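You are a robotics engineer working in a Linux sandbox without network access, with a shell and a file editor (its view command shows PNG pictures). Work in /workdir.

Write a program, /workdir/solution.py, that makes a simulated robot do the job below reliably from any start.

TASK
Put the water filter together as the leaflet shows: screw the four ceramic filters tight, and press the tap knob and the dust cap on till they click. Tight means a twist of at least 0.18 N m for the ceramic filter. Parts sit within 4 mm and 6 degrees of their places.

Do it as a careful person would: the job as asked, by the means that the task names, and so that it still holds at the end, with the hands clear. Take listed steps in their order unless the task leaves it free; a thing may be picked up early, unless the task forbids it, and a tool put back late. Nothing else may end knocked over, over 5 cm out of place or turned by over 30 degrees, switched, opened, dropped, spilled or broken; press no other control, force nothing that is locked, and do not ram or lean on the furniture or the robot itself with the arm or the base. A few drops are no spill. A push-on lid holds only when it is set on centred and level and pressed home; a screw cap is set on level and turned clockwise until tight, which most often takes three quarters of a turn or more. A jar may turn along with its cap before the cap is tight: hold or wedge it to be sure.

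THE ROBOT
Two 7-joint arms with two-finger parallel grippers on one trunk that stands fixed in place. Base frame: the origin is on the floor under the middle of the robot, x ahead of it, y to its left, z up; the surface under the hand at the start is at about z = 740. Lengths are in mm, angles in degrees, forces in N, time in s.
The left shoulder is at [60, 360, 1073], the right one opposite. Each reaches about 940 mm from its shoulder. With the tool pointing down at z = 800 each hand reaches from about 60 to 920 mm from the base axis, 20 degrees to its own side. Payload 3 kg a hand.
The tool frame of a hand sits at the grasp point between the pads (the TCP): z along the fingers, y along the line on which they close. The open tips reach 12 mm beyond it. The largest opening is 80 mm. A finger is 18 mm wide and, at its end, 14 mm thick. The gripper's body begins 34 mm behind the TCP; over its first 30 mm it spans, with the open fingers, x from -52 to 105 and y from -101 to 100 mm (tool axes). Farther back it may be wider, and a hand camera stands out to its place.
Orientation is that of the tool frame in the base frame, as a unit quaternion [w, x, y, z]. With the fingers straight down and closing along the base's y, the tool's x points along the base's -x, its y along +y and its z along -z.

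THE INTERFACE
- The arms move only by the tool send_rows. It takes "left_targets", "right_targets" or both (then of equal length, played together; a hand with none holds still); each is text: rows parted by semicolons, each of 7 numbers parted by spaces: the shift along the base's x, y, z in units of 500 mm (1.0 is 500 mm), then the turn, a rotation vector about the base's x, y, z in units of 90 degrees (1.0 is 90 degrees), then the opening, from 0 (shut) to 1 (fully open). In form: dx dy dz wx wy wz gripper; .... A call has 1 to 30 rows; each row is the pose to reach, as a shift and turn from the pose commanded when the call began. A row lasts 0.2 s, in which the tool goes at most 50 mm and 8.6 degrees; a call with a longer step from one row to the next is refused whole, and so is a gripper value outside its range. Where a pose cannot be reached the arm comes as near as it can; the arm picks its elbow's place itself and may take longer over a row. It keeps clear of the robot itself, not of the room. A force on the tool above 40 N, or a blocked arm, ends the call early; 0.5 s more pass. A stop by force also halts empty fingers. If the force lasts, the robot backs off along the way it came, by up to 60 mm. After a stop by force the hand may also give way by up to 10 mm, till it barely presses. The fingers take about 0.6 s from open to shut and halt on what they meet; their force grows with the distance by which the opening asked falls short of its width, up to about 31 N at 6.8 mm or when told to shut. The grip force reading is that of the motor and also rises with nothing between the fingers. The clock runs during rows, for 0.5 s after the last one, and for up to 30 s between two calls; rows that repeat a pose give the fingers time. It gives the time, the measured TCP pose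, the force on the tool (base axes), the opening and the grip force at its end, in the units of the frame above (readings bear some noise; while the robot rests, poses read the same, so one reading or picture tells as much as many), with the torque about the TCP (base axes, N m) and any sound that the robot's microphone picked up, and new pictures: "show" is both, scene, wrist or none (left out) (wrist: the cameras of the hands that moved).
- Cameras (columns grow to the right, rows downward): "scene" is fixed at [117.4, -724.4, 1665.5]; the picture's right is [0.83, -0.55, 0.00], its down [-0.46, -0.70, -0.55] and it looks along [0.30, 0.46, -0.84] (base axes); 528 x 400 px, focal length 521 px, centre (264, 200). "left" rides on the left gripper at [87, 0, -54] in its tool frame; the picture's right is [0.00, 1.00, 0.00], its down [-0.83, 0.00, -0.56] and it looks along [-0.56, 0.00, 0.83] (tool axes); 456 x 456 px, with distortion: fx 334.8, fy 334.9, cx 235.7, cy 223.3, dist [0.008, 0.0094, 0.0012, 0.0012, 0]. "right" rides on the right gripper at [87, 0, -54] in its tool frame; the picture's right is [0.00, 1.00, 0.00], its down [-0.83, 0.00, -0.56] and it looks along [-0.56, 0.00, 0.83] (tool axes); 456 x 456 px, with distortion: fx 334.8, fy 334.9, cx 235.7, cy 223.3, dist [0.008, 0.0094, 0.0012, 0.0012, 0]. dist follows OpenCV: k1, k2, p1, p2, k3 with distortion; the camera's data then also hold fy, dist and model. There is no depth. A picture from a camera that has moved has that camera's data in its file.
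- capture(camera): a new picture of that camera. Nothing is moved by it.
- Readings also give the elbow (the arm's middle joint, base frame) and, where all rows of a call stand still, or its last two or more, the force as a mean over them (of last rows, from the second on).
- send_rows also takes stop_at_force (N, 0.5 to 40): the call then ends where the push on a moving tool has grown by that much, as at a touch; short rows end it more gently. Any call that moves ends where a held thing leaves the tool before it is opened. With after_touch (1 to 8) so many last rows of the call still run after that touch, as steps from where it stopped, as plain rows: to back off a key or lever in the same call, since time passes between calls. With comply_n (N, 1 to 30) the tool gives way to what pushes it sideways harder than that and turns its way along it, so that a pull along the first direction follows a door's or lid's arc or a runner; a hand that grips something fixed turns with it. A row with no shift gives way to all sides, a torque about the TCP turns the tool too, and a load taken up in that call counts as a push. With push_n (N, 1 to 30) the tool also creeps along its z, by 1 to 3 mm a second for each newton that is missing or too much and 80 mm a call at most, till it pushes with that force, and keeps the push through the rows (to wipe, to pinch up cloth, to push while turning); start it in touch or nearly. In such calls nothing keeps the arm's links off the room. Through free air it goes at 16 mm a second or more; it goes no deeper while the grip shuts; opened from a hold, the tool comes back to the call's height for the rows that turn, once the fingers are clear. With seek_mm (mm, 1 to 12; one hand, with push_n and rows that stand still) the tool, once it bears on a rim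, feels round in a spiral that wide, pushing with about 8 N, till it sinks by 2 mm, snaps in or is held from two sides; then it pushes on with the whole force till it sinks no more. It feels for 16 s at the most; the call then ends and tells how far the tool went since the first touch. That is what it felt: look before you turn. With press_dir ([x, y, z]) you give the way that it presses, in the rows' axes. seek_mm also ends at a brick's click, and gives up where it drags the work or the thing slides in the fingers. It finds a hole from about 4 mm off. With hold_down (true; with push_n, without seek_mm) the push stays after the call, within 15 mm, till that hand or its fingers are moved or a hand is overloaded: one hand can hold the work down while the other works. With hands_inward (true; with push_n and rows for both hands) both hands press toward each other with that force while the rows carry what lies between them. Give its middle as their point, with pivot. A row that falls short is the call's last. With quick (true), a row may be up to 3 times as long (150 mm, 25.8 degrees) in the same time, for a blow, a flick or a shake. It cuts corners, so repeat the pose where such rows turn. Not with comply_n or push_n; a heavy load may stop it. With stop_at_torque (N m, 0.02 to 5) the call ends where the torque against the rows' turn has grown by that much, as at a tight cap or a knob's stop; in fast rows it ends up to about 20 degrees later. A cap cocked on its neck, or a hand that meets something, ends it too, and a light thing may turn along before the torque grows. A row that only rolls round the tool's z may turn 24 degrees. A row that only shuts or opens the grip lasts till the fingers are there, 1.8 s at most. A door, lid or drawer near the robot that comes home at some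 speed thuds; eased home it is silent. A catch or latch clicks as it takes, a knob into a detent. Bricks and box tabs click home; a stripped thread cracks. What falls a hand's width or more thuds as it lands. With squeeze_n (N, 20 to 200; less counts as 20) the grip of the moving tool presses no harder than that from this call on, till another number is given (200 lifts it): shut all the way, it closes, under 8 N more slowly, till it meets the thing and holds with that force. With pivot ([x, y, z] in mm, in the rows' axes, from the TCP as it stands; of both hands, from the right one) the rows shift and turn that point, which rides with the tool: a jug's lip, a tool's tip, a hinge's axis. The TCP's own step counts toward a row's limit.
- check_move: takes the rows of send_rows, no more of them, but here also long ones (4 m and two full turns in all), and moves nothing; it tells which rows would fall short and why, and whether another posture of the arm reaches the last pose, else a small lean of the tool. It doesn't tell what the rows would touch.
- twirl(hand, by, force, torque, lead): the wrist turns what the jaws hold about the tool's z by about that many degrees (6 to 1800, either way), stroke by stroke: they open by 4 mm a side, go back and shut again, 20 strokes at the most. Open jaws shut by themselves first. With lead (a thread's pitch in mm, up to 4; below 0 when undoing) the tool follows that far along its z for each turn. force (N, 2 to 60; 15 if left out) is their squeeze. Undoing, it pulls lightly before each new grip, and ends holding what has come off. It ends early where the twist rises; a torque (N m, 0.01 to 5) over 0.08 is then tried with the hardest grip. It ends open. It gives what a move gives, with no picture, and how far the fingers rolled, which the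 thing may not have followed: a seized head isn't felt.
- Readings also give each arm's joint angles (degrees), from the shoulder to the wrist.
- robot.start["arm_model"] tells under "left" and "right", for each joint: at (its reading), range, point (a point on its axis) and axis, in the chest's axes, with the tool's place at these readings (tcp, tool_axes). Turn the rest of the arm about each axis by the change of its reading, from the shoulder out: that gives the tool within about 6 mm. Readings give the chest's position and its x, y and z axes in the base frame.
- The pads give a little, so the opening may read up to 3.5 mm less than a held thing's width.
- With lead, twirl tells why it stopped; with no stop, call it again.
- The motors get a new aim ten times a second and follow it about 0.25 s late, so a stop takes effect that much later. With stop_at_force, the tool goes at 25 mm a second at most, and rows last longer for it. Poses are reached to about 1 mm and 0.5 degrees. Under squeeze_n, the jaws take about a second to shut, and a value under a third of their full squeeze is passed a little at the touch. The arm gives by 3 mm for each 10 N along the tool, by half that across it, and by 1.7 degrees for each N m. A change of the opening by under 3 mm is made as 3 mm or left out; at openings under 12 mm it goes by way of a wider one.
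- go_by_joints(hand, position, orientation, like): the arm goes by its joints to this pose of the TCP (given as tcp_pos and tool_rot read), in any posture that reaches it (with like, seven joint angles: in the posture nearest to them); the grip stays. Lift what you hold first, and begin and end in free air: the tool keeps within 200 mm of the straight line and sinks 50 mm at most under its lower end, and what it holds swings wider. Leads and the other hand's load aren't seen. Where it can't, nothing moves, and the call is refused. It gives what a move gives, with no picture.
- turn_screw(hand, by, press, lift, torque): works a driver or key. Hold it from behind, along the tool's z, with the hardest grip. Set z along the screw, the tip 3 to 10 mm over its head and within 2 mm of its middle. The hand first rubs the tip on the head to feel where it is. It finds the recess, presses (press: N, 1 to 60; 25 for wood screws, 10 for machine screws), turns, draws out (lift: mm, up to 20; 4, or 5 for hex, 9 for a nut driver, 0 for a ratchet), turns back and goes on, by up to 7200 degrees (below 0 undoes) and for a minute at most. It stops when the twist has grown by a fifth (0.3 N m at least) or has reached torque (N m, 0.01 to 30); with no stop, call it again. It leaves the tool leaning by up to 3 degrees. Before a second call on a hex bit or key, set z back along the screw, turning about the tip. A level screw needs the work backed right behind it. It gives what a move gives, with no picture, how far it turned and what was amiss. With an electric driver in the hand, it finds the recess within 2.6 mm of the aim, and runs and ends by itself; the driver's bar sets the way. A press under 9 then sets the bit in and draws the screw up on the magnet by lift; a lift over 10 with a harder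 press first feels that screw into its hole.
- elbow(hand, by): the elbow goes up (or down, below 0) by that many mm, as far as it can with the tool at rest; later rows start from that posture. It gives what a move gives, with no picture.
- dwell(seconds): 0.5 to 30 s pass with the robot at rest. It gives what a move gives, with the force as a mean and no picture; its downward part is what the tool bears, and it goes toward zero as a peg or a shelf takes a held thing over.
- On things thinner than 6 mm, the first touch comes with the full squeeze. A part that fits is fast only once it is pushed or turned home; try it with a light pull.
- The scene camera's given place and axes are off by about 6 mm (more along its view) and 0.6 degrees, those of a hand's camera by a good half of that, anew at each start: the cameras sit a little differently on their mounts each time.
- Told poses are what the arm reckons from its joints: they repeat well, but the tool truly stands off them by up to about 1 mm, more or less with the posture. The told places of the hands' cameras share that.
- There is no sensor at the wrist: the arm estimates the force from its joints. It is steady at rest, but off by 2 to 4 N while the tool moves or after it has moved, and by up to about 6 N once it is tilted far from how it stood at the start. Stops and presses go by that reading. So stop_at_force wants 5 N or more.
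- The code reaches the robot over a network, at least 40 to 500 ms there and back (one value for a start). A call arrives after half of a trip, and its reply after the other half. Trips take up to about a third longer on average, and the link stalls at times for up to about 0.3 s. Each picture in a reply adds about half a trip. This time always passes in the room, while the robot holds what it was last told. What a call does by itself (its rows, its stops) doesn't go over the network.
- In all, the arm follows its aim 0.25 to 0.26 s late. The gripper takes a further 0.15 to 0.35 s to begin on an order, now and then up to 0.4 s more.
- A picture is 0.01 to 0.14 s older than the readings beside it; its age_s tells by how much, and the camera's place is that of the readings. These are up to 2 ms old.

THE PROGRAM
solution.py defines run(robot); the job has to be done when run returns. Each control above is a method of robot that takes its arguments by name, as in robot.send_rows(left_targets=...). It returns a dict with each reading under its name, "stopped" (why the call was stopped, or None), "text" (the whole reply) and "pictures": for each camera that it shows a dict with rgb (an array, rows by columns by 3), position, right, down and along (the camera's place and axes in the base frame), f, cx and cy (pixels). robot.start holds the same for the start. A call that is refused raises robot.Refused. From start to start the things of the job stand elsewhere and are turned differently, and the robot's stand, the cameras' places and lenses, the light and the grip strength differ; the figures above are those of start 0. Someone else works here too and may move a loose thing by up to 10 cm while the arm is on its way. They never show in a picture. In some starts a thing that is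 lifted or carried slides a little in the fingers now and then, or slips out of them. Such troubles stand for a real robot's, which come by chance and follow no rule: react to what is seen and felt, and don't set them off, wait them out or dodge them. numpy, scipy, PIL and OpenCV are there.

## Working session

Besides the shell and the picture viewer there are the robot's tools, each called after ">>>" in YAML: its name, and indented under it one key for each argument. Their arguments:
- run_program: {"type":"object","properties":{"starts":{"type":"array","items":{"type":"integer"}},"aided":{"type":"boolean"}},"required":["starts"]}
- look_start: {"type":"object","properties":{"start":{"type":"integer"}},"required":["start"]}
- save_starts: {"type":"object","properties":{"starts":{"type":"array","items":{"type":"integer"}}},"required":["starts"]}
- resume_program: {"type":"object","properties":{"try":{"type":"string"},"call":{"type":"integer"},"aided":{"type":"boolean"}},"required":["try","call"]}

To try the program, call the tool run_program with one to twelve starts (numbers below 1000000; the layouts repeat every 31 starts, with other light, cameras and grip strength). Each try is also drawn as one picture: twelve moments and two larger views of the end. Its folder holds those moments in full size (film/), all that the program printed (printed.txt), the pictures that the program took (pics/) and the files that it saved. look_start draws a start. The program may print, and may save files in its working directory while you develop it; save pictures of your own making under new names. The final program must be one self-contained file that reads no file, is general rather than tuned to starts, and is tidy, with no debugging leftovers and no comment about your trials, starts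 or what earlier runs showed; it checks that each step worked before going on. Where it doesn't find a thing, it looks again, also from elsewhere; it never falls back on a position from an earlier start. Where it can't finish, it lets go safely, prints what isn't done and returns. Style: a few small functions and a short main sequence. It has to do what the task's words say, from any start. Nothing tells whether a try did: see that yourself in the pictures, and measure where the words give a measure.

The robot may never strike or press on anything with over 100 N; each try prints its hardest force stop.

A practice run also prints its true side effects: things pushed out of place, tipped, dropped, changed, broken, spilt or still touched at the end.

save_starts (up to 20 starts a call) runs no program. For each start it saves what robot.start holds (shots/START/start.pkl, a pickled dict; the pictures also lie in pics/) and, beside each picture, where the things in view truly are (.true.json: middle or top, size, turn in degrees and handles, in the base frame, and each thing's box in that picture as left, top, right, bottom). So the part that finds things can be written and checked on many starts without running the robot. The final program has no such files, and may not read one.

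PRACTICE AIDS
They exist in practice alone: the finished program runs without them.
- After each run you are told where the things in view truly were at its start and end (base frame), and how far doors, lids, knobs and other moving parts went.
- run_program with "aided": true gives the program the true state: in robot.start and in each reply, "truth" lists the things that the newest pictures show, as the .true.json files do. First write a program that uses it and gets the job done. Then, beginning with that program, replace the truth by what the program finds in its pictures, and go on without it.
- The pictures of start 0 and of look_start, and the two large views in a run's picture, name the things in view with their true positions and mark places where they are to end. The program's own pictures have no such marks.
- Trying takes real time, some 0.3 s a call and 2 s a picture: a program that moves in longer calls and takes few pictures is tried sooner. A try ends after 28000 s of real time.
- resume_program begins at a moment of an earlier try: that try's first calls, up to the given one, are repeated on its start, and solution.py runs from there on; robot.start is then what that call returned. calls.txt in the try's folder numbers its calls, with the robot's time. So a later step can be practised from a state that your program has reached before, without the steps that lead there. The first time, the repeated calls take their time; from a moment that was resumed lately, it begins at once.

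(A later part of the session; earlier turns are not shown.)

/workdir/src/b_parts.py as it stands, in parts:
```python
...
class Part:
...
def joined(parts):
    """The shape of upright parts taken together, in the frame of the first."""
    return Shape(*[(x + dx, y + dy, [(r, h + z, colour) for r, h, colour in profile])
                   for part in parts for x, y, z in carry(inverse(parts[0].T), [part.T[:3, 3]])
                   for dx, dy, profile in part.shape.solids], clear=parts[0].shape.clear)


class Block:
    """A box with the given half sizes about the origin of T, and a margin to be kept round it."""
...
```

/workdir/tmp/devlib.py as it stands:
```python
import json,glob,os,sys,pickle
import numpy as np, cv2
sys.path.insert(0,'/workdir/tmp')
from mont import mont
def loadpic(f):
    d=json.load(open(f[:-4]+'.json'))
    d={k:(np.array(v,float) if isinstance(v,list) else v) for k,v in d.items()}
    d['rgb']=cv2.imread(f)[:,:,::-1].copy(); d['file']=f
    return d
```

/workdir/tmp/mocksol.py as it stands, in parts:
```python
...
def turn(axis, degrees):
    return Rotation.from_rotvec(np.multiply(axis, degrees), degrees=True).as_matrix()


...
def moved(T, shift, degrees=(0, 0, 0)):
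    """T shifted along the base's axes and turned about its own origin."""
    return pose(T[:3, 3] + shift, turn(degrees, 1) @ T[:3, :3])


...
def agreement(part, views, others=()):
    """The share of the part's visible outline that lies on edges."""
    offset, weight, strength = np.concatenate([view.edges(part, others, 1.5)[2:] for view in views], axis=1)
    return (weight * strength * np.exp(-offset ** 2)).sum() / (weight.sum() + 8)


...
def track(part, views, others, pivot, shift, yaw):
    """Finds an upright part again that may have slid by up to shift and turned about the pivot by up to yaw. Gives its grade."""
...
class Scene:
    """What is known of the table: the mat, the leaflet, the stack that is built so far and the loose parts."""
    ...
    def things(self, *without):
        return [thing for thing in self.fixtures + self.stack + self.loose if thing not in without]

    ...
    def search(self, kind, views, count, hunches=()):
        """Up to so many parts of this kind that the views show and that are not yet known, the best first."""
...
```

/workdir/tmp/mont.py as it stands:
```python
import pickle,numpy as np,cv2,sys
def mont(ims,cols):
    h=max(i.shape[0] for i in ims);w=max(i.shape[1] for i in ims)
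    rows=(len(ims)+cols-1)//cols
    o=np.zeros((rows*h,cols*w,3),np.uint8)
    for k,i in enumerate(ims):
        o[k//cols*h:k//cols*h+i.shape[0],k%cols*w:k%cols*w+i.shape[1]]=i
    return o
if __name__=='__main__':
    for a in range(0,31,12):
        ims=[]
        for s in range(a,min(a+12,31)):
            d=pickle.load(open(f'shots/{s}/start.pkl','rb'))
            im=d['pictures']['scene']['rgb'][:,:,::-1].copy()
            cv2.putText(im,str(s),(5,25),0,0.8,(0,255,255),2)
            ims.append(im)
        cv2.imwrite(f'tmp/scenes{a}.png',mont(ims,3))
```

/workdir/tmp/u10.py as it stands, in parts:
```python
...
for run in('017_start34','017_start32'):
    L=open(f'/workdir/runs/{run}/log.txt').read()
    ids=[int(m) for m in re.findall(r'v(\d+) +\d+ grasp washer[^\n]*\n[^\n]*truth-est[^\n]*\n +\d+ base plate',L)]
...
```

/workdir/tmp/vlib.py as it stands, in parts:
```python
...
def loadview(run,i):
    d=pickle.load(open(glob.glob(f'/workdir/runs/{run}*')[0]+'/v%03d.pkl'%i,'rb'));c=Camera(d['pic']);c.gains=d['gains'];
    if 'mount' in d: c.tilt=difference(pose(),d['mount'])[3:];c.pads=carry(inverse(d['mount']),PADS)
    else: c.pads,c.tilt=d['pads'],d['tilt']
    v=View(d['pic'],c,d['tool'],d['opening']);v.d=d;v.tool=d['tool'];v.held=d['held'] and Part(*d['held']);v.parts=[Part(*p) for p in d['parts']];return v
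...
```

```bash
cd /workdir; cat tmp/lg.sh; for r in 62 66 67 68; do echo == $r; grep -n "skew\|== ('clear\|base plate" runs/027_start$r/log.txt | tail -22 | cut -c1-150; done; cat tmp/mock1.txt | tail -32 | cut -c1-150
```

```text
#!/bin/sh
# lg.sh RUN from,to  : compact log
sed -n "$2p" /workdir/runs/$1/log.txt | sed 's/; the comm[^[]*\[/ [/; s/stopped in row //; s/(right hand): //; s/(left hand): //; s/the force on the tool changed by as much as was asked/force/; s/the torque grew by the amount asked/torque/; s/send_rows //; s/stop_at_//g' | cut -c1-${3:-150}
== 62
338: 174 base plate 0.57 [-0.3  0.1 -0.1 -0.  -0.  -0.5]
349:v132v133 176 base plate 0.67 [ 1.3  1.8  0.6  0.  -0.  -2.3]
350:v134v135 181 base plate 0.73 [ 0.1  0.6 -0.9 -0.   0.   0. ]
351: 181 skew 0.75 [-32.7   9.4   0.6   0.   -0.   20. ]
352:v136v137 187 base plate 0.72 [ 0.1  0.8  0.  -0.   0.   0. ]
353: 188 skew 0.53 [-0.2 -0.   0.2  0.  -0.   0.1]
354: 188 == ('clear', 'plate', (0, 0, 11)) wall 1273 call 698
364: 196 base plate 0.17 [ 0.5  0.6  0.7  0.  -0.  -0.1]
369:v143v144v145 203 == ('clear', 'plate', (0, 0, 11)) wall 1328 call 733
379: 212 base plate 0.19 [ 0.9  0.4  0.4 -0.   0.  -0.1]
384:v151v152v153 217 == ('clear', 'plate', (0, 0, 11)) wall 1380 call 765
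394: 228 base plate 0.18 [ 0.4  0.9  0.8 -0.   0.  -0.1]
399:v159v160v161v162v163v164v165v166v167v168v169v170v171 244 == ('clear', 'plate', (0, 0, 11)) wall 1456 call 821
409: 254 base plate 0.2 [ 0.8  0.8  0.9 -0.  -0.  -0. ]
414:v177v178v179v180v181v182v183v184v185v186v187v188v189 267 == ('clear', 'plate', (0, 0, 11)) wall 1539 call 886
424: 274 base plate 0.14 [ 0.2  1.1  0.5  0.  -0.  -0.1]
429:v195v196v197v198v199v200v201v202v203v204v205v206v207 288 == ('clear', 'plate', (0, 0, 11)) wall 1610 call 940
439: 296 base plate 0.2 [ 0.7  1.   1.1 -0.  -0.  -0. ]
445:v213v214v215v216v217v218v219v220v221v222v223v224v225 312 == ('clear', 'plate', (0, 0, 11)) wall 1688 call 997
455: 320 base plate 0.22 [ 1.1  0.4  0.3 -0.   0.  -0.1]
460:v231v232v233v234v235v236v237v238v239v240v241v242v243 335 == ('clear', 'plate', (0, 0, 11)) wall 1760 call 1052
470: 341 base plate 0.16 [ 0.9  0.9  0.6  0.   0.  -0.1]
== 66
292: 202 base plate 0.7 [-0.2  0.4  0.1  0.   0.  -0. ]
295: 205 base plate 0.6 [-0.  -0.2 -0.3 -0.  -0.  -0. ]
317:v116v117 208 base plate 0.62 [ 2.  -2.3 -0.1 -0.  -0.   0.3]
318:v118v119 212 base plate 0.68 [-0.2 -0.  -0.2 -0.  -0.   0. ]
319: 213 skew 0.49 [-0.4 -8.   0.5  0.   0.   4.7]
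320:v120v121 218 base plate 0.67 [ 0.2 -0.5 -0.1  0.   0.  -0.1]
321: 218 skew 0.4 [-0.   0.5  0.2 -0.  -0.  -0.3]
322: 218 == ('clear', 'plate', (0, 0, 11)) wall 1267 call 658
332: 227 base plate 0.21 [-0.   0.5  0.3  0.   0.  -0. ]
337:v127v128v129 234 == ('clear', 'plate', (0, 0, 11)) wall 1321 call 691
347: 244 base plate 0.19 [ 0.1  0.9  0.4 -0.  -0.  -0. ]
353:v135v136v137 249 == ('clear', 'plate', (0, 0, 11)) wall 1374 call 723
363: 258 base plate 0.22 [-0.4  0.7  0.4  0.  -0.  -0. ]
368:v143v144v145v146v147v148v149v150v151v152v153v154v155 275 == ('clear', 'plate', (0, 0, 11)) wall 1456 call 788
378: 285 base plate 0.21 [ 0.2  0.6  0.3  0.   0.  -0. ]
383:v161v162v163v164v165v166v167v168v169v170v171v172v173 298 == ('clear', 'plate', (0, 0, 11)) wall 1528 call 845
393: 306 base plate 0.18 [-0.5  1.6 -0.3 -0.  -0.   0.3]
398:v179v180v181v182v183v184v185v186v187v188v189v190v191 319 == ('clear', 'plate', (0, 0, 11)) wall 1603 call 903
402:v193v194v195v196v197v198v199v200v201v202v203v204v205 337 == ('clear', 'plate', (0, 0, 11)) wall 1649 call 940
412: 347 base plate 0.24 [-0.4  0.6  0.1  0.  -0.  -0. ]
418:v211v212v213v214v215v216v217v218v219v220v221v222v223 363 == ('clear', 'plate', (0, 0, 11)) wall 1725 call 998
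428: 373 base plate 0.21 [-0.2  0.4 -0.  -0.  -0.  -0. ]
== 67
292: 164 base plate 0.6 [0.3 1.4 1.2 0.  0.  0.1]
295: 166 base plate 0.58 [-0.2  0.1  0.6  0.   0.   0.1]
306:v113v114 168 base plate 0.7 [ 1.3 -2.6  0.1 -0.   0.  -0.7]
307:v115v116 172 base plate 0.66 [ 0.2 -0.2 -0.5 -0.   0.  -0. ]
308: 172 skew 0.54 [-0.1 -1.   0.6  0.   0.   0.6]
309: 172 == ('clear', 'plate', (0, 0, 11)) wall 1138 call 624
319: 180 base plate 0.22 [-0.3 -0.2  0.  -0.  -0.   0. ]
324:v122v123v124 187 == ('clear', 'plate', (0, 0, 11)) wall 1188 call 660
334: 196 base plate 0.16 [ 0.1 -1.9 -0.7 -0.   0.  -0. ]
340:v130v131v132 201 == ('clear', 'plate', (0, 0, 11)) wall 1234 call 696
350: 212 base plate 0.15 [-0.1 -1.7 -0.6 -0.   0.  -0.1]
355:v138v139v140v141v142v143v144v145v146v147v148v149v150 230 == ('clear', 'plate', (0, 0, 11)) wall 1318 call 752
365: 240 base plate 0.43 [-0.1 -1.6 -0.7 -0.   0.  -0.1]
368: 243 base plate 0.15 [-0.3  0.1 -0.6  0.   0.   0.1]
373:v157v158v159v160v161v162v163v164v165v166v167v168v169 261 == ('clear', 'plate', (0, 0, 11)) wall 1414 call 813
383: 273 base plate 0.16 [-0.  -0.2 -0.2 -0.  -0.   0. ]
388:v175v176v177v178v179v180v181v182v183v184v185v186v187 290 == ('clear', 'plate', (0, 0, 11)) wall 1495 call 871
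398: 297 base plate 0.14 [ 0.1 -0.3 -0.2 -0.  -0.   0.1]
403:v193v194v195v196v197v198v199v200v201v202v203v204v205 310 == ('clear', 'plate', (0, 0, 11)) wall 1568 call 928
413: 319 base plate 0.16 [-0.  -0.1 -0.1 -0.  -0.   0.1]
418:v211v212v213v214v215v216v217v218v219v220v221v222v223 336 == ('clear', 'plate', (0, 0, 11)) wall 1647 call 987
428: 346 base plate 0.18 [-0.  -0.2 -0.3  0.   0.   0.1]
== 68
269:v103v104 178 base plate 0.7 [ 1.6 -0.1 -0.6  0.   0.  -7.1]
295: 200 base plate 0.68 [-0.5  0.2  0.1 -0.  -0.  -0.1]
297: 202 base plate 0.66 [ 0.   0.1 -0.1 -0.  -0.   0. ]
311:v118v119 204 base plate 0.68 [ 1.3  1.2 -0.1  0.   0.  -1. ]
312:v120v121 209 base plate 0.66 [-0.1  0.3 -0.7  0.   0.  -0. ]
313: 209 skew 0.38 [ -5.2 -29.4  -0.2   0.    0.   17.5]
314:v122v123 215 base plate 0.69 [-0.2 -0.8 -0.1  0.   0.  -0.2]
315: 215 skew 0.37 [-0.   0.5  0.4  0.   0.  -0.3]
316: 215 == ('clear', 'plate', (0, 0, 11)) wall 1170 call 660
326: 224 base plate 0.22 [ 1.4 -0.3  1.  -0.  -0.   0.2]
331:v129v130v131 229 == ('clear', 'plate', (0, 0, 11)) wall 1214 call 693
341: 239 base plate 0.18 [-0.2  0.3  0.5  0.   0.  -0.1]
346:v137v138v139 245 == ('clear', 'plate', (0, 0, 11)) wall 1262 call 729
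356: 255 base plate 0.18 [-0.1 -0.1  0.6 -0.   0.   0. ]
361:v145v146v147v148v149v150v151v152v153v154v155v156v157 273 == ('clear', 'plate', (0, 0, 11)) wall 1347 call 788
371: 283 base plate 0.16 [-0.3  0.   0.5 -0.  -0.   0. ]
376:v163v164v165v166v167v168v169v170v171v172v173v174v175 300 == ('clear', 'plate', (0, 0, 11)) wall 1422 call 843
386: 308 base plate 0.19 [-0.3  0.2  0.6  0.   0.  -0. ]
391:v181v182v183v184v185v186v187v188v189v190v191v192v193 325 == ('clear', 'plate', (0, 0, 11)) wall 1496 call 901
401: 332 base plate 0.19 [-0.3  0.   0.4 -0.  -0.  -0.1]
405:v198v199v200v201v202v203v204v205v206v207v208v209v210 345 == ('clear', 'plate', (0, 0, 11)) wall 1559 call 953
415: 352 base plate 0.16 [-0.1  0.3  0.5 -0.  -0.  -0. ]
layout 14 337 calls 91 s
only 15
The water filter is put together.
layout 16 326 calls 69 s
only 15
   mock: unreachable left [606. 180. 800.] [[  1.  90.  31.  24.   2. 134.  34.]]
   mock: unreachable left [606. 180. 800.] [[ -1.  91.  38.  24.  -4. 134.  36.]]
Trouble: no filter can be reached
Trouble: no filter can be reached
Trouble: no filter can be reached
Trouble: no filter can be reached
Trouble: no filter can be reached
Trouble: no filter can be reached
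Trouble: no filter can be reached
Trouble: no filter can be reached
Not done: too much trouble with one step; not mounted: filter, clear, lid, cup
layout 19 384 calls 163 s
only 15
The water filter is put together.
layout 20 353 calls 109 s
only 15
   mock: unreachable right [ 278. -454.  808.] [[ -7.  -1. -15. 168.  -5.  36.  -2.]]
The water filter is put together.
layout 21 354 calls 116 s
only 15
   mock: unreachable left [338. 415. 819.] [[ 47.  -5. -62. 168. -10.  26.  10.]]
The water filter is put together.
layout 24 358 calls 89 s
only 15
   mock: unreachable left [344. 360. 819.] [[ 28.  -3. -29. 168.  -4.  26.   2.]]
The water filter is put together.
layout 26 313 calls 82 s
```

```bash
cd /workdir; cat tmp/mock1.txt | head -42 | cut -c1-150 | uniq -c; sh tmp/lg.sh 027_start67 309,323; cat tmp/mv.py; cd tmp; export OMP_NUM_THREADS=1; python mv.py 456 3 027_start67:119,120,121
```

```text
      1 only 12
      1 The water filter is put together.
      1 layout 0 284 calls 98 s
      1 only 13
      8 Trouble: no filter can be reached
      1 Not done: too much trouble with one step; not mounted: filter, clear, lid
      1 layout 4 357 calls 139 s
      1 only 15
      1 The water filter is put together.
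      1 layout 5 315 calls 81 s
      1 only 15
      1    mock: unreachable right [ 349. -453.  807.] [[-108.   15.   75.  168.  -20.   15.  -15.]]
      1    mock: unreachable left [344. 360. 819.] [[ 35.  -3. -36. 168.  -5.  26.   3.]]
      1 The water filter is put together.
      1 layout 6 351 calls 115 s
      1 only 15
      1 The water filter is put together.
      1 layout 8 333 calls 84 s
      1 only 15
      1 The water filter is put together.
      1 layout 11 326 calls 87 s
      1 only 15
      1 The water filter is put together.
      1 layout 12 360 calls 71 s
      1 only 15
      1    mock: unreachable left [344. 360. 819.] [[ 27.  -3. -28. 168.  -4.  26.   2.]]
      1   noway left [ 10.  12.   9. 150.  -6.  18. -22.] [463. 208. 821.] [ 24.  -5.  10. 124.   1.  60. -27.] [ 490.   70. 1069.]
      1 Trouble: the left arm finds no free way
      1 The water filter is put together.
      1 layout 14 337 calls 91 s
      1 only 15
      1 The water filter is put together.
      1 layout 16 326 calls 69 s
      1 only 15
      1    mock: unreachable left [606. 180. 800.] [[  1.  90.  31.  24.   2. 134.  34.]]
 172 == ('clear', 'plate', (0, 0, 11)) wall 1138 call 624
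 174 plan clear [585. 389. 798.] 1.47 0.81 left 0.0 [  8.  11.  -4. 127.   1.  41.  20.]
v117 176 look clear 0.47 0.47 [ 0.1  0.8  0.1  0.   0.1 -0. ]
v118 177 look clear 0.46 0.41 [ 0.  -0.1  0.1 -0.   0.   0. ]
 177 gripped 3.0 3.1 [ 0.  -0.   0.2]
v119 177 grasp clear 0.67 [ 0.3 -0.5 -0.3  0.2  0.2  0. ] opening 3.0
 177      truth-est [-0.5 -0.  -0.8] tilt 1 0
 177 put 0.5 True [494.  23. 893.] [ 36.   5.   9. 110.  -1.  65.  30.]
v120 179 grasp clear 0.58 [-0.1 -0.4  0.4  0.2 -0.1  0. ] opening 3.0
 179      truth-est [ 0.  -0.4 -0.4] tilt 0 0
 180 base plate 0.22 [-0.3 -0.2  0.  -0.  -0.   0. ]
 180 TROUBLE the plate is not where it was
v121 182 grasp clear 0.3 [ 0.4  0.2 -0.1  0.   0.1 -0.1] opening 3.0
 182      truth-est [-0.2 -0.6 -0.5] tilt 0 0
 182 down [ 0.1  0.3  0.1  0.1 -0.   0. ]
import sys;sys.path.insert(0,'/workdir/tmp')
from vlib import *
# mv.py size cols run:i,j run:k ...
size,cols=int(sys.argv[1]),int(sys.argv[2]);ims=[]
for a in sys.argv[3:]:
    r,idx=a.split(':')
    for i in map(int,idx.split(',')):
        v=loadview(r,abs(i));ps=([v.held] if v.held else [])+[p for p in v.parts if np.linalg.norm(p.middle-v.eye)<400]
        im=draw(v,ps if i>=0 else [],size=size);cv2.putText(im,r[-2:]+':'+str(i),(size//2-30,16),0,.6,(0,255,255),2);ims.append(im)
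ims+=[0*ims[0]]*(-len(ims)%cols)
cv2.imwrite('/workdir/tmp/a.png',np.vstack([np.hstack(ims[i:i+cols]) for i in range(0,len(ims),cols)]))
```

View /workdir/tmp/a.png

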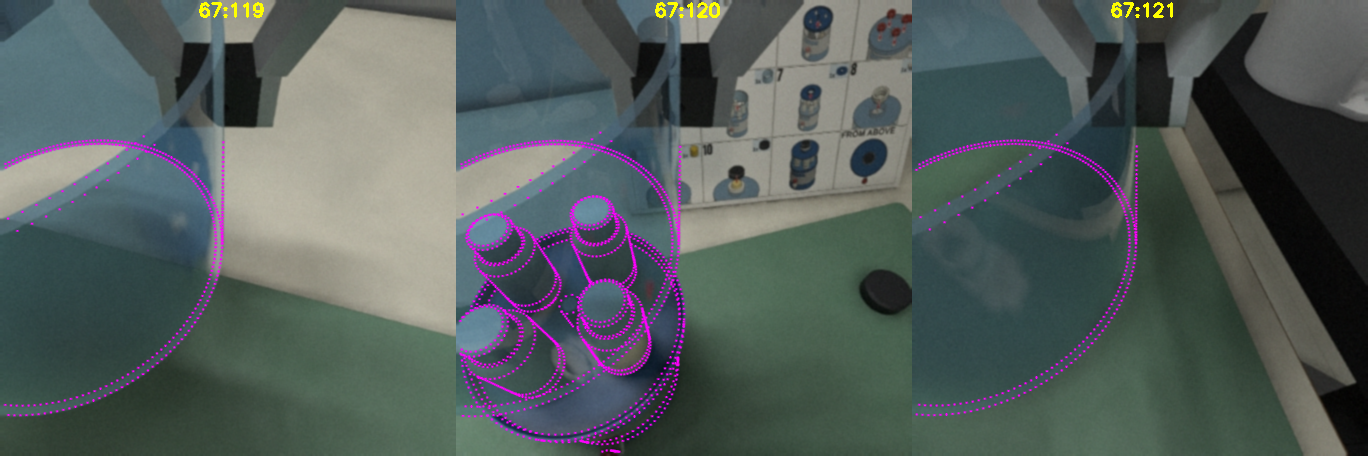

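```bash
cd /workdir/tmp; export OMP_NUM_THREADS=1 OPENBLAS_NUM_THREADS=1; cat t11.py | head -20; cat > t20.py <<'EOF'
from vlib import *
import re
def log(*a): pass
np.set_printoptions(suppress=True,linewidth=170,precision=2)
rng=np.random.default_rng(0)
def scene_of(v):
    d=v.d['snap'];s=Scene();s.mat=Block(*d['mat']);s.fixtures=[Block(*b) for b in d['leaf']];s.stack=[Part(*p) for p in d['stack']];s.loose=[Part(*p) for p in d['loose']];return s
for run in sys.argv[1:]:
    L=open(f'/workdir/runs/{run}/log.txt').read().split('\n');last=None;n=0
    for l in L:
        m=re.findall(r'v(\d+)',l.split(' ')[0]) if l.startswith('v') else []
        if m: last=[int(x) for x in m][-2:]
        m=re.search(r'base (\w+) ([\d.]+)',l)
        if m and last:
            n+=1
            if n%4: continue
            V=[loadview(run,i) for i in last];s=scene_of(V[-1]);base=[p for p in s.stack if p.kind==m[1]][0];held=[V[-1].held] if V[-1].held else []
            members=[p for p in s.stack[s.stack.index(base):] if p.shape.clear==base.shape.clear];sh=joined(members);out=[]
            for d in (0,25,40,60,90):
                a=rng.random()*360;T=moved(base.T,d*turn(Z,a)@X);seen=Part(base.kind,T,sh);oth=s.things(*members)+held
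                g=track(seen,V,oth,T,12,14);out.append((round(g,2),round(agreement(seen,V,oth),2)))
            print(run,last,m[1],len(members),held and held[0].kind,m[2],*['%.2f/%.2f'%o for o in out],flush=True)
EOF
python t20.py 027_start67 026_start67 2>&1 | tail -30
```

```text
from vlib import *
import time
np.set_printoptions(suppress=True,linewidth=170,precision=1)
LOGS=[]
def log(*a): LOGS.append(a)
import vlib;vlib.log=log
def scene_of(v):
    d=v.d['snap'];s=Scene();s.mat=Block(*d['mat']);s.fixtures=[Block(*b) for b in d['leaf']];s.stack=[Part(*p) for p in d['stack']];s.loose=[Part(*p) for p in d['loose']];return s
if __name__=='__main__':
  for a in sys.argv[1:]:
    r,idx=a.split(':')
    for i in map(int,idx.split(',')):
        v=loadview(r,i);s=scene_of(v);pl=named(s,'plate');t=[t for t in v.d['truth'] if t['name']=='blue filter plate']
        if not t: continue
        err=lambda:np.r_[pl.middle-t[0]['centre'],(heading(pl.T[:,0])-t[0]['yaw']+45)%90-45]
        e0=err();t0=time.time();ok=s.locate(pl,[v],*[v.held]*bool(v.held))
        print(r[-2:],i,sum(p.kind=='filter' for p in s.stack),'before',e0,'after',err(),'%.2f %.1fs'%(LOGS[-1][2],time.time()-t0))
027_start67 [11] tank 2 beige 0.43 0.41/0.41 0.25/0.25 0.19/0.19 0.17/0.17 0.11/0.11
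027_start67 [30, 31] tank 4 [] 0.6 0.60/0.60 0.18/0.20 0.11/0.17 0.05/0.15 0.07/0.14
027_start67 [50] plate 2 washer 0.58 0.61/0.61 0.17/0.17 0.16/0.16 0.15/0.15 0.15/0.15
027_start67 [64] plate 4 washer 0.43 0.59/0.59 0.24/0.24 0.16/0.16 0.12/0.12 0.11/0.11
027_start67 [85] plate 6 filter 0.71 0.71/0.71 0.26/0.26 0.18/0.18 0.17/0.17 0.17/0.17
027_start67 [97] plate 7 filter 0.53 0.54/0.54 0.20/0.20 0.25/0.25 0.21/0.21 0.21/0.21
027_start67 [113, 114] plate 9 [] 0.7 0.70/0.70 0.20/0.20 0.10/0.10 0.20/0.31 0.10/0.10
027_start67 [136] plate 9 clear 0.15 0.15/0.46 0.03/0.16 0.16/0.16 0.15/0.15 0.06/0.21
027_start67 [191] plate 9 clear 0.14 0.14/0.47 0.01/0.18 0.03/0.19 0.01/0.11 0.05/0.22
026_start67 [22] plate 1 clear 0.53 0.52/0.52 0.20/0.20 0.13/0.13 0.13/0.13 0.09/0.09
026_start67 [46] cup 1 plug 0.78 0.78/0.78 0.10/0.10 0.10/0.10 0.10/0.10 0.09/0.09
```

```bash
cd /workdir; cat tmp/sum.py | head -20; for r in 62 66 67 68; do echo == $r; grep -n "TROUBLE\|REFUSED" runs/027_start$r/log.txt | grep -v "plate is not where" | cut -c1-220; done
```

```text
import sys,glob,re,os
for d in sorted(sum([glob.glob(f'/workdir/runs/{a}*') for a in sys.argv[1:]],[])):
    if not os.path.exists(d+'/log.txt'): continue
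    print('#####',os.path.basename(d),'layout',int(d.split('start')[1])%31)
    step='';v=''
    for n,l in enumerate(open(d+'/log.txt'),1):
        m=re.match(r'(v\d+)*',l);vs=re.findall(r'v\d+',m.group(0));v=vs[-1] if vs else v;l=l[m.end():].strip()
        if '==' in l: step=l.split("'")[1]+'@'+l.split()[-1]
        if re.search('TROUBLE|thud|crack| truth \[| end |passed its limit',l):
            l=re.sub(r'stopped in row \d+ \(\w+ hand\): |the commanded pose.*?\[|call \d+ |np.float64','',l)
            if ' truth [' in l: l=re.sub(r"\('\w* ?(\w+)', ",r'\1(',l).replace(', ',',')
            print(n,v,step,l[:420 if 'truth' in l else 170])
== 62
59:  26 TROUBLE no grip brings the knob to its seat
96:  46 TROUBLE the beige does not sit as it should
== 66
117:  70 TROUBLE the fingers did not get hold of the washer
155:  98   REFUSED send_rows [-6.0, 23.0, 3.0, 130.0, 46.0, 36.0, -128.0] -> 0 0 the filter slipped
156:  98 TROUBLE the filter slipped
239: 169 TROUBLE the filter is not where it was
401: 323 TROUBLE the clear is not where it was
== 67
71:  32 TROUBLE the plate is not in the hand as it should be
== 68
99:  53 TROUBLE the washer is not where it was
119:  81 TROUBLE the washer is not where it was
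138: 101   REFUSED go_by_joints [14.0, -5.0, 20.0, 139.0, 19.0, 41.0, -80.0] -> [48.0, 42.0, 29.0, 96.0, -26.0, 48.0, -102.0] [256.0, -287.0, 851.0] the left arm refused: it found no way there; nothing moved
139: 102   REFUSED go_by_joints [14.0, -5.0, 20.0, 139.0, 19.0, 41.0, -80.0] -> [46.0, 39.0, 32.0, 96.0, -25.0, 52.0, -103.0] [256.0, -287.0, 891.0] the left arm refused: it found no way there; nothing moved
140: 102   REFUSED go_by_joints [14.0, -5.0, 20.0, 139.0, 19.0, 41.0, -80.0] -> [41.0, 41.0, 38.0, 96.0, -31.0, 54.0, -100.0] [256.0, -287.0, 891.0] the left arm refused: it found no way there; nothing moved
141: 103   REFUSED go_by_joints [38.0, 43.0, 42.0, 96.0, -33.0, 55.0, -99.0] -> [48.0, 42.0, 29.0, 96.0, -26.0, 48.0, -102.0] [256.0, -287.0, 851.0] the left arm refused: it found no way there; nothing moved
142: 103   REFUSED go_by_joints [38.0, 43.0, 42.0, 96.0, -33.0, 55.0, -99.0] -> [48.0, 42.0, 29.0, 96.0, -26.0, 48.0, -102.0] [256.0, -287.0, 851.0] the left arm refused: it found no way there; nothing moved
143: 104   REFUSED go_by_joints [38.0, 43.0, 42.0, 96.0, -33.0, 55.0, -99.0] -> [48.0, 42.0, 29.0, 96.0, -26.0, 48.0, -102.0] [256.0, -287.0, 851.0] the left arm refused: it found no way there; nothing moved
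144: 104 TROUBLE the left arm finds no free way
403: 334   REFUSED go_by_joints [10.0, -8.0, 17.0, 122.0, 3.0, 65.0, -106.0] -> [7.0, -8.0, 20.0, 123.0, 4.0, 65.0, -106.0] [511.0, -119.0, 1101.0] the clear slipped
404: 334 TROUBLE the clear slipped
```

```bash
cd /workdir; for r in 62 66 67 68; do echo == $r; grep -B1 "== ('filter'\|skew" runs/027_start$r/log.txt | grep "base plate" | cut -c1-100|head -6; done; sh tmp/lg.sh 027_start62 3,60 130
```

```text
== 62
v95v96 120 base plate 0.63 [-0.6  3.6 -0.8  0.  -0.  -4.2]
v106v107 138 base plate 0.57 [-1.1 -0.8 -0.1 -0.   0.  -6.2]
v117v118 154 base plate 0.61 [ 1.5 -1.  -0.6  0.  -0.  -8.1]
v134v135 181 base plate 0.73 [ 0.1  0.6 -0.9 -0.   0.   0. ]
v136v137 187 base plate 0.72 [ 0.1  0.8  0.  -0.   0.   0. ]
== 66
v79v80 141 base plate 0.64 [ 1.7  0.7 -0.3 -0.  -0.  -3.5]
v90v91 158 base plate 0.65 [-0.4  0.4 -0.6  0.   0.  -0.9]
v105v106 187 base plate 0.64 [ 2.1 -1.3 -0.1 -0.  -0.  -2.1]
v118v119 212 base plate 0.68 [-0.2 -0.  -0.2 -0.  -0.   0. ]
v120v121 218 base plate 0.67 [ 0.2 -0.5 -0.1  0.   0.  -0.1]
== 67
v76v77  98 base plate 0.52 [ 1.2  0.7 -0.1 -0.  -0.  -1.3]
v87v88 124 base plate 0.61 [ 0.3  0.9  0.1 -0.   0.  -0.2]
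v98v99 140 base plate 0.66 [ 0.1  1.4  0.1 -0.  -0.   1.9]
v115v116 172 base plate 0.66 [ 0.2 -0.2 -0.5 -0.   0.  -0. ]
== 68
v81v82 140 base plate 0.71 [ 0.3  0.6 -0.4 -0.  -0.  -8.5]
v92v93 162 base plate 0.67 [ 1.5 -1.6 -0.3  0.   0.  -2.3]
v103v104 178 base plate 0.7 [ 1.6 -0.1 -0.6  0.   0.  -7.1]
v120v121 209 base plate 0.66 [-0.1  0.3 -0.7  0.   0.  -0. ]
v122v123 215 base plate 0.69 [-0.2 -0.8 -0.1  0.   0.  -0.2]
   0 == ('knob', 'tank', (98, 0, 64)) wall 0 call 0
   2 plan knob [ 395. -144.  762.] 23.49 7.88 right 90.0 [ 22.   2.  11. 157.  -1.  19.  -3.]
v0   4 look knob 0.72 0.72 [-0.6 -0.7  0.2 -1.3  1.8 -0.1]
v1   4 look knob 0.72 0.7 [ 0.3  0.4 -0.4 -0.   0.  -0. ]
   4 gripped 24.4 25.6 [0.3 0.  0.1]
v2   5 grasp knob 0.52 [-0.1  0.1  0.  -0.  -0.   0. ] opening 24.4
   5      truth-est [-0.1  0.4  1.6] tilt 90 90
   5 put 15.46 False [ 560. -187.  762.] [ 10.  25.  11. 129. -10.  27. -61.]
v3   6 grasp knob 0.55 [-0.1  0.   0.1 -0.  -0.   0. ] opening 24.4
   6      truth-est [0.1 0.6 1. ] tilt 90 90
   6   call 15 {'force': 8} | 14 force [] [-1.9, 0.7, 1.4] [ 560.5 -159.4  763.1]
   6 down [ 0.3 -0.5 -0.9 -0.1  0.  -0.2]
   9 plan knob [ 560. -170.  762.] 21.35 5.0 right 90.0 [  9.  19.  13. 130.  -8.  32. -63.]
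v4  10 look knob 0.67 0.67 [-1.8 -1.1 -0.4 -0.  -0.   0.4]
v5  10 look knob 0.66 0.63 [-0.2  0.4 -0.3 -0.  -0.  -0.1]
  10 gripped 24.4 25.6 [-0.4 -0.  -0.6]
v6  10 grasp knob 0.57 [-0.1  0.1  0.4 -0.   0.   0. ] opening 24.4
  10      truth-est [ 0.2 -0.1  1.3] tilt 90 90
  11 put 15.19 False [ 560. -187.  762.] [ 10.  25.  11. 129. -10.  27. -61.]
v7  11 grasp knob 0.64 [-0.1  0.   0.  -0.   0.   0. ] opening 24.4
  11      truth-est [0.3 0.1 1.4] tilt 90 90
  11   call 29 {'force': 8} | 13 force [] [-0.5, 0.2, 1.0] [ 559.9 -159.5  762.2]
  11 down [-0.2  0.1 -1.6  0.2  0.1 -0. ]
  14 plan knob [ 560. -170.  762.] 21.35 5.0 right 90.0 [  9.  19.  13. 130.  -8.  32. -63.]
v8  14 look knob 0.67 0.73 [-0.2 -0.1 -2.9  1.7 -0.   0.2]
v9  15 look knob 0.66 0.61 [-0.1 -0.7  1.9 -1.7  0.  -0.4]
  15 gripped 24.4 25.6 [-0.9  0.  -0.6]
v10  15 grasp knob 0.57 [-0.   0.   0.6 -0.  -0.  -0. ] opening 24.4
  15      truth-est [0.5 0.2 0.8] tilt 90 90
  15 put 15.18 False [ 560. -187.  762.] [ 10.  25.  11. 129. -10.  27. -61.]
v11  16 grasp knob 0.65 [-0.1 -0.   0.  -0.   0.  -0. ] opening 24.4
  16      truth-est [ 0.4 -0.4  1.2] tilt 90 90
  16   call 43 {'force': 8} | 13 force [] [-0.4, 1.2, 1.4] [ 560.1 -160.2  762.5]
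  16 down [ 0.1 -0.1 -1.4  0.2  0.2  0.2]
  19 plan knob [ 560. -170.  762.] 21.36 5.01 right 90.0 [  9.  19.  13. 130.  -8.  32. -63.]
v12  19 look knob 0.66 0.72 [ 0.5  0.1 -2.4  0.1 -0.   0.5]
v13  20 look knob 0.63 0.62 [-0.4 -0.6  1.5 -0.1 -0.  -0.6]
  20 gripped 24.4 25.6 [ 0.4 -0.   0.1]
v14  20 grasp knob 0.51 [-0.1 -0.1  0.1  0.   0.  -0. ] opening 24.4
  20      truth-est [-0.2  0.9  1.5] tilt 90 90
  20 put 15.19 False [ 560. -187.  762.] [ 10.  25.  11. 129. -10.  27. -61.]
v15  21 grasp knob 0.53 [-0.2 -0.  -0.2  0.   0.  -0. ] opening 24.4
  21      truth-est [ 0.  -0.   0.4] tilt 90 90
  21   call 57 {'force': 8} | 13 force [] [-0.6, -1.0, 1.9] [ 560.5 -158.2  763.2]
  21 down [ 0.7  0.7 -0.5 -0.2 -0.   0.2]
  24 plan knob [ 560. -170.  762.] 21.35 5.0 right 90.0 [  9.  19.  13. 130.  -8.  32. -63.]
v16  24 look knob 0.67 0.73 [ 1.3  0.8 -2.4  0.3 -0.1  1. ]
v17  24 look knob 0.6 0.61 [-0.2 -0.7  2.1 -0.3 -0.  -0.3]
  24 gripped 24.4 25.6 [-0.3  0.   0.3]
v18  25 grasp knob 0.49 [-0.1 -0.   0.1  0.  -0.  -0. ] opening 24.4
  25      truth-est [0.3 0.7 0.9] tilt 90 90
  25 put 15.19 False [ 560. -187.  762.] [ 10.  25.  11. 129. -10.  27. -61.]
v19  26 grasp knob 0.51 [-0.2  0.1 -0.2 -0.   0.1  0. ] opening 24.4
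  26      truth-est [0.4 0.  0.7] tilt 90 90
  26   call 71 {'force': 8} | 13 force [] [0.6, 1.1, 1.0] [ 560.2 -159.2  763.2]
  26 down [ 0.1  0.3 -0.8  0.1  0.  -0.1]
  26 TROUBLE no grip brings the knob to its seat
v20v21v22  29 base tank 0.63 [-1.1 -0.9 -0.6 -0.   0.  -0. ]
```

```bash
cd /workdir; sh tmp/lg.sh 027_start62 61,100 130 | grep -v "truth-est"; cd tmp;  python mv.py 340 4 027_start62:20,21,22,27,28,29,37,38
```

```text
  30 == ('knob', 'tank', (98, 0, 64)) wall 116 call 87
  32 plan knob [ 560. -170.  762.] 22.85 8.01 right 72.0 [ 17.  30.  10. 108. -17.  61. -55.]
v23  33 look knob 0.58 0.58 [-0.3 -0.   0.2 -1.4  0.  -1.2]
v24  33 look knob 0.65 0.66 [-0.2 -0.1 -0.6 -0.   0.  -0. ]
  33   call 93 {'force': 10} | 8 force [] [-1.1, 2.2, 1.2] [ 563.  -155.3  769.8]
  33 gripped 24.6 25.6 [0.6 0.  2.9]
v25  33 grasp knob 0.63 [ 0.1 -0.2 -0.5  0.  -0.  -0. ] opening 24.6
  33 put 13.55 True [498.  77. 812.] [112.  82. -70.  91.   5.  73. 106.]
v26  35 grasp knob 0.5 [ 0.   0.1  0.  -0.  -0.   0. ] opening 24.4
  36 base tank 0.7 [-0.3 -0.2 -0.5 -0.   0.   0. ]
v27  36 grasp knob 0.5 [ 0.2  0.   0.1 -0.   0.   0. ] opening 24.4
  37 base tank 0.47 [ 0.2 -0.5 -0.1 -0.   0.  -0. ]
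  37 down [ 0.6  0.5  2.   0.  -0.  -0.1] 7.8
  37   call 109 {'force': 26} | 14 force ['heard: snap'] [0.7, -0.8, 1.8] [494.   84.2 844.5]
  37 == ('beige', 'tank', (0, 32, 50)) wall 154 call 111
  40 plan beige [ 285. -508.  780.] 9.95 6.76 right 24.0 [-12.  -9. -25. 156.  -2.  57.   7.]
v28  41 look beige 0.68 0.68 [-0.5 -0.5  0.   0.  -0.  -0. ]
v29  42 look beige 0.69 0.72 [-0.2 -0.1 -0.2 -0.  -0.  -0. ]
  42   call 122 {} | 1 the force on the tool passed its limit at 40 N (the readings are [] [-1.7, -0.8, -0.8] [ 287.8 -512.5  815.
  42 gripped 17.2 18 [ 0.6  0.  -0.4]
v30  42 grasp beige 0.5 [ 0.9 -0.1  3.6  0.  -0.3 -0. ] opening 17.2
  42 put 2.04 True [461. -20. 798.] [ 37.  17.   4. 107.  -3.  81.  -3.]
v31  43 grasp beige 0.72 [ 0.3 -0.  -0.3  0.1  0.1  0. ] opening 17.2
  44 base tank 0.73 [-0.3  1.5  0.1 -0.   0.  -0.6]
v32  44 grasp beige 0.6 [-0.2 -0.   0.4 -0.  -0.  -0. ] opening 17.2
  45 base tank 0.49 [ 0.1  0.  -0.2 -0.   0.  -0.4]
  45   call 134 {'force': 10} | 14 force [] [-2.1, 0.0, 1.3] [465.8 -11.9 874.2]
  45 down [ 0.   1.3  2.2  0.3  0.3 -0. ] 1.3
v33v34  46 inspect beige 0.6 [ 0.1  1.3  3.3  0.6 -0.6 -0. ]
  46 TROUBLE the beige does not sit as it should
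v35v36v37  51 base tank 0.75 [ 0.6  0.9  1.3 -0.  -0.   0.1]
  53 == ('beige', 'tank', (0, 32, 50)) wall 209 call 150
  54 plan beige [461. -16. 839.] 4.34 1.1 left 0.0 [ 34.   8.   9. 125.  -2.  46.  68.]
v38  55 look beige 0.68 0.68 [ 0.4 -0.   0.3  0.   0.   0. ]
```

View /workdir/tmp/a.png

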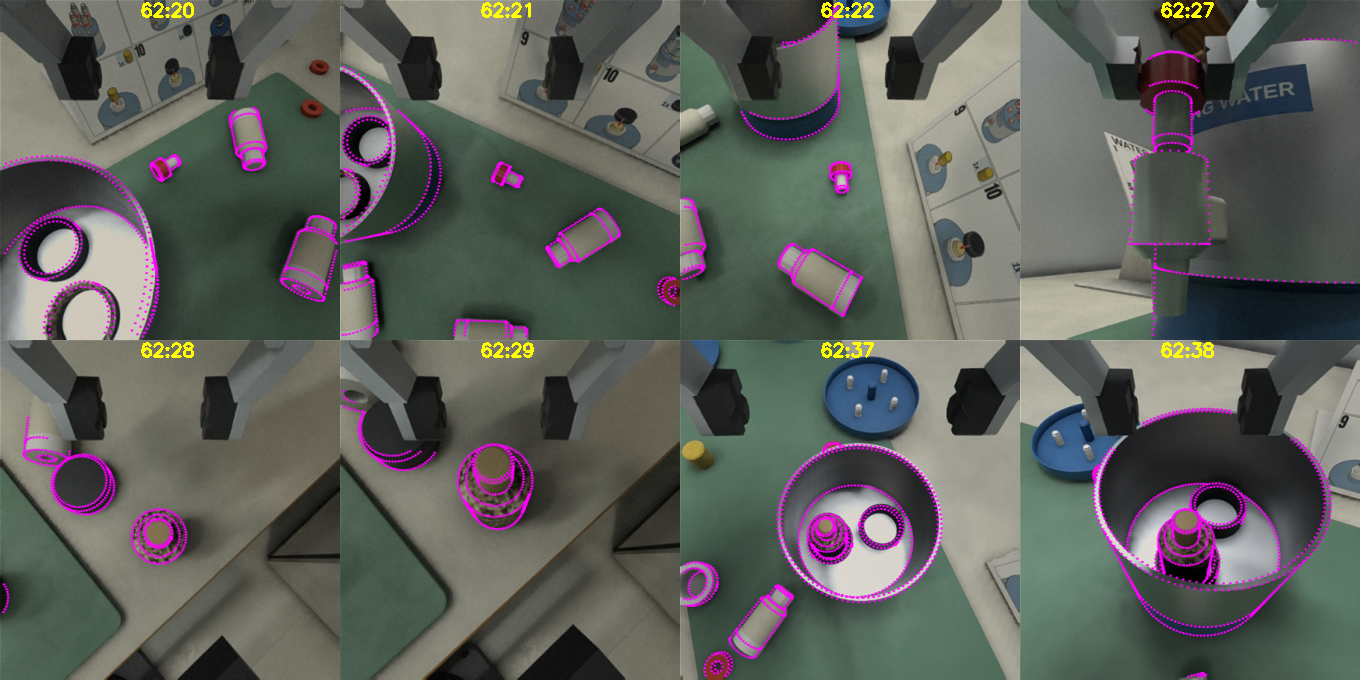

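```bash
cd /workdir; sh tmp/lg.sh 027_start67 60,80 140 ; echo; sh tmp/lg.sh 027_start66 111,122 150; echo; sh tmp/lg.sh 027_start66 236,242 150; echo; sh tmp/lg.sh 027_start68 96,121 140 | grep -v truth-est
```

```text
  23      truth-est [-0.3  0.8  0.3] tilt 0 0
  24 base tank 0.38 [-0.3  0.2  0.6 -0.  -0.  -0. ]
  24 down [ 0.  -0.  -0.2  0.  -0.2 -0.2] 2.5
v19v20  25 inspect black 0.66 [-1.5  2.1  2.3  0.5  0.6 -0.2]
  25 == ('plate', 'tank', (0, 0, 133)) wall 126 call 97
  26 plan plate [628. 208. 761.] 1.04 0.61 left 0.0 [ 12.  24.   3. 119.  -2.  37. -12.]
v21v22  28 base tank 0.49 [ 0.3  0.   0.1 -0.   0.  -0. ]
v23  29 look plate 0.37 0.37 [-0.6  0.1 -0.  -0.   0.  -0.7]
v24  31 look plate 0.31 0.25 [-0.3  0.2  0.4 -0.   0.  -0. ]
  31 gripped 13.7 13.8 [ 1.  -0.   2.6]
v25  32 grasp plate 0.1 [-0.   0.3 -0.5  0.  -0.  -0. ] opening 13.7
  32 TROUBLE the plate is not in the hand as it should be
v26  34 grasp plate 0.09 [-0.1  0.4 -1.1 -0.1 -0.  -0. ] opening 13.7
  34 down [ 0.2  0.5 -1.3 -0.2 -0.3 -0.2]
v27v28v29  37 == ('plate', 'tank', (0, 0, 133)) wall 173 call 128
  40 plan plate [500. 210. 770.] 2.06 1.35 left 0.0 [ 41.   8. -21. 144.   6.  29.  73.]
v30v31  42 base tank 0.6 [-0.2  0.   0.4  0.   0.   0.1]
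v32  44 look plate 0.65 0.65 [-0.3 -0.4 -0.2  0.   0.  -0.1]
v33  45 look plate 0.63 0.62 [ 0.1  0.   0.7 -0.  -0.  -0. ]
  45 gripped 13.7 13.8 [0.  0.  0.3]
v34  46 grasp plate 0.57 [ 0.  -0.1 -0.3  0.1  0.  -0.2] opening 13.7

v44v45  65 inspect washer 0.84 [ 0.5  0.  -0.1  0.   0.  -0. ]
  65 == ('washer', 'plate', (-30, -30, 11)) wall 260 call 178
  69 plan washer [369. -99. 753.] 2.36 1.97 right 0.0 [ 35.   3.   5. 156.  -1.  22. -36.]
v46  69 look washer 0.79 0.79 [-0.1 -1.1 -0.2 -0.  -0.  -0. ]
v47  70 look washer 0.82 0.8 [-0.1 -0.   0.2 -0.  -0.  -0. ]
  70   call 186 {} | 3 the held thing left the tool [] [0.8, -1.0, -1.7] [369.1 -99.7 762.6]
  70 TROUBLE the fingers did not get hold of the washer
v48v49v50  75 == ('washer', 'plate', (-30, -30, 11)) wall 290 call 199
  81 plan washer [369. -99. 753.] 2.99 2.37 right 0.0 [  7.   3.  33. 156.  -5.  22. -41.]
v51  82 look washer 0.79 0.79 [-0.1 -0.8 -0.1 -0.   0.  -0. ]
v52  82 look washer 0.82 0.82 [ 0.2  0.1 -0.2  0.  -0.  -0. ]
  82 gripped 28.1 29.8 [-0.3  0.   0.3]

 166 down [ 0.3 -0.3  1.4  0.1  0.1 -0.1]
 167 plan filter [ 380. -290.  789.] 2.32 1.69 left 0.0 [58. 41.  7. 82. -5. 58. -8.]
v96 169 look filter 0.16 0.16 [ 3.7  3.2  0.1  0.  -0.   0. ]
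 169 TROUBLE the filter is not where it was
v97v98v99 173 == ('filter', 'plate', (-30, -30, 19)) wall 840 call 467
 178 plan filter [ 389. -295.  789.] 2.59 1.9 left 0.0 [ 52.  44.  15.  79. -12.  59. -19.]
v100 180 look filter 0.74 0.74 [ 0.8 -1.9 -0.1 -0.   0.   0. ]

  52 plan washer [ 420. -133.  753.] 2.07 1.62 right 0.0 [ 17.   6.  14. 152.  -3.  23. -21.]
v39  53 look washer 0.85 0.85 [-0.  -0.7 -0.2 -0.   0.  -0. ]
v40  53 look washer 0.38 0.0 [-0. -0.  0. -0.  0. -0.]
  53 TROUBLE the washer is not where it was
v41v42v43  59 == ('washer', 'plate', (-30, 30, 11)) wall 226 call 165
  69 plan washer [ 288. -206.  753.] 3.12 2.07 left 0.0 [ 58.  29.  10. 114.  -8.  38. -12.]
v44  71 look washer 0.84 0.84 [ 1.6 -1.5  0.3 -0.   0.  -0. ]
v45  71 look washer 0.91 0.87 [-0.   0.1  0.2 -0.   0.  -0. ]
  71 gripped 28.1 29.8 [ 0.3  0.  -0.2]
v46  71 grasp washer 0.75 [-0.   0.  -0.8  0.   0.   0. ] opening 28.1
  71 put 1.22 True [461.  99. 893.] [ 29.  -2.   4. 140.   0.  43.   7.]
v47  72 grasp washer 0.81 [-0. -0.  0.  0. -0.  0.] opening 28.1
  73 base plate 0.64 [-1.   1.8  0.9 -0.  -0.   1.1]
v48  73 grasp washer 0.79 [-0.1 -0.   0.1  0.  -0.   0. ] opening 28.1
  74 base plate 0.53 [-0.  -0.2 -0.3  0.   0.  -0. ]
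  74 down [ 0.3 -0.3  0.4  0.2  0.4  0.1] 2.0
v49v50  75 inspect washer 0.87 [-0.7 -1.3  0.  -0.  -0.   0. ]
  75 == ('washer', 'plate', (-30, -30, 11)) wall 276 call 192
  81 plan washer [ 288. -206.  753.] 2.24 1.7 left 0.0 [ 60.  29.   9. 114.  -7.  38.  -1.]
v51  81 look washer 0.0 0.0 [ 0.3 -0.5  0.  -0.   0.   0. ]
  81 TROUBLE the washer is not where it was
v52v53v54  86 == ('washer', 'plate', (-30, -30, 11)) wall 306 call 208
  92 plan washer [ 256. -288.  753.] 7.5 5.6 left 12.0 [ 47.  42.  26.  97.  -7.  46. -90.]
```

```bash
cd /workdir; for f in runs/0[12]*/log.txt; do grep -n -B4 "REFUSED.*slipped\|thud" $f | grep -v "truth-est" | cut -c1-200 | sed "s/^/$(basename $(dirname $f)) /" | grep "slipped\|thud"; done | sed 's/stopped in row [0-9]* (\w* hand): //' | cut -c1-230; for r in runs/0[12]*; do echo -n "$(basename $r):$(grep -c gripped $r/log.txt 2>/dev/null) "; done; head -5 runs/027_start66/calls.txt | cut -c1-200
```

```text
016_start34 185:  80   REFUSED go_by_joints [-2.0, 8.0, 16.0, 116.0, 5.0, 60.0, 48.0] -> [-5.0, 6.0, 15.0, 120.0, 7.0, 58.0, 59.0] [598.0, 249.0, 1014.0] the washer slipped
016_start34 236: 162   REFUSED go_by_joints [-6.0, 16.0, 17.0, 123.0, -6.0, 42.0, -68.0] -> [-4.0, 16.0, 15.0, 122.0, -6.0, 42.0, -72.0] [620.0, 250.0, 920.0] the washer slipped
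017_start34 67: 116   REFUSED go_by_joints [15.0, -14.0, 11.0, 134.0, 3.0, 59.0, -6.0] -> [15.0, -14.0, 11.0, 134.0, 3.0, 59.0, -6.0] [479.0, 150.0, 1066.0] the black slipped
017_start34 92: 150   REFUSED send_rows [20.0, 9.0, 6.0, 143.0, -1.0, 28.0, -65.0] -> 0 0 the black slipped
017_start34 99: 175   REFUSED send_rows [16.0, 10.0, 10.0, 144.0, -4.0, 27.0, -31.0] -> 0 0 the black slipped
017_start34 140: 216   REFUSED go_by_joints [24.0, 20.0, 0.0, 104.0, -1.0, 57.0, -51.0] -> [29.0, 23.0, 3.0, 97.0, -2.0, 61.0, -62.0] [619.0, -12.0, 1002.0] the washer slipped
017_start34 306: 342   REFUSED go_by_joints [23.0, 14.0, -0.0, 128.0, 1.0, 38.0, -18.0] -> [27.0, 17.0, -4.0, 129.0, 2.0, 34.0, -18.0] [559.0, -150.0, 875.0] the filter slipped
018_start32 50:  38   call 481 send_rows {} |  ['heard: thud, thud'] [-1.1, 0.5, -3.2] [ 564.5 -155.6  978.4]
018_start32 51:  39   call 482 go_by_joints {'hand': 'right'} |  ['heard: thud, thud, thud, thud'] [0.6, -0.9, -0.1] [ 565.5 -155.1 1020. ]
022_start64 130: 174   REFUSED go_by_joints [21.0, 12.0, 12.0, 114.0, -3.0, 55.0, -20.0] -> [20.0, 12.0, 13.0, 114.0, -3.0, 55.0, -20.0] [560.0, -42.0, 1003.0] the washer slipped
022_start68 56: 111   REFUSED send_rows [37.0, -4.0, 10.0, 158.0, -1.0, 38.0, -4.0] -> 0 0 the black slipped
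022_start68 483: 328   REFUSED go_by_joints [8.0, -10.0, 6.0, 135.0, 1.0, 55.0, -33.0] -> [5.0, -13.0, 8.0, 133.0, 2.0, 60.0, -33.0] [519.0, 252.0, 1069.0] the filter slipped
022_start68 758: 422   REFUSED send_rows [13.0, 10.0, 0.0, 143.0, -0.0, 27.0, -104.0] -> 0 0 the filter slipped
025_start40 127: 186   REFUSED send_rows [-8.0, 20.0, 18.0, 141.0, -19.0, 20.0, -59.0] -> 0 0 the plug slipped
025_start40 144: 227   REFUSED send_rows [2.0, 24.0, 10.0, 127.0, -7.0, 30.0, 52.0] -> 0 0 the plug slipped
025_start64 32:  30   REFUSED go_by_joints [12.0, 10.0, 6.0, 110.0, 2.0, 62.0, -36.0] -> [33.0, 7.0, 7.0, 107.0, -1.0, 66.0, -46.0] [517.0, -16.0, 1089.0] the clear slipped
025_start66 104:  79   REFUSED send_rows [27.0, 20.0, -10.0, 141.0, 10.0, 20.0, -8.0] -> 0 0 the plug slipped
027_start66 155:  98   REFUSED send_rows [-6.0, 23.0, 3.0, 130.0, 46.0, 36.0, -128.0] -> 0 0 the filter slipped
027_start68 403: 334   REFUSED go_by_joints [10.0, -8.0, 17.0, 122.0, 3.0, 65.0, -106.0] -> [7.0, -8.0, 20.0, 123.0, 4.0, 65.0, -106.0] [511.0, -119.0, 1101.0] the clear slipped
010_start34:7 011_start34:8 012_start34:3 013_start34:0 014_start34:0 015_start34:0 016_start34:21 017_start32:17 017_start34:18 018_start32:7 019_start32:12 020_start32:0 021_start36:0 022_start62:3 022_start64:20 022_start66:1 022_start67:14 022_start68:33 022_start69:19 023_start66:0 024_start69:0 025_start40:12 025_start64:12 025_start66:11 026_start67:7 026_start69:6 027_start62:31 027_start66:25 027_start67:26 027_start68:25 1 5.2 s go_by_joints
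2 6.9 s send_rows
3 9.4 s go_by_joints
4 9.7 s capture
5 13.1 s send_rows
```

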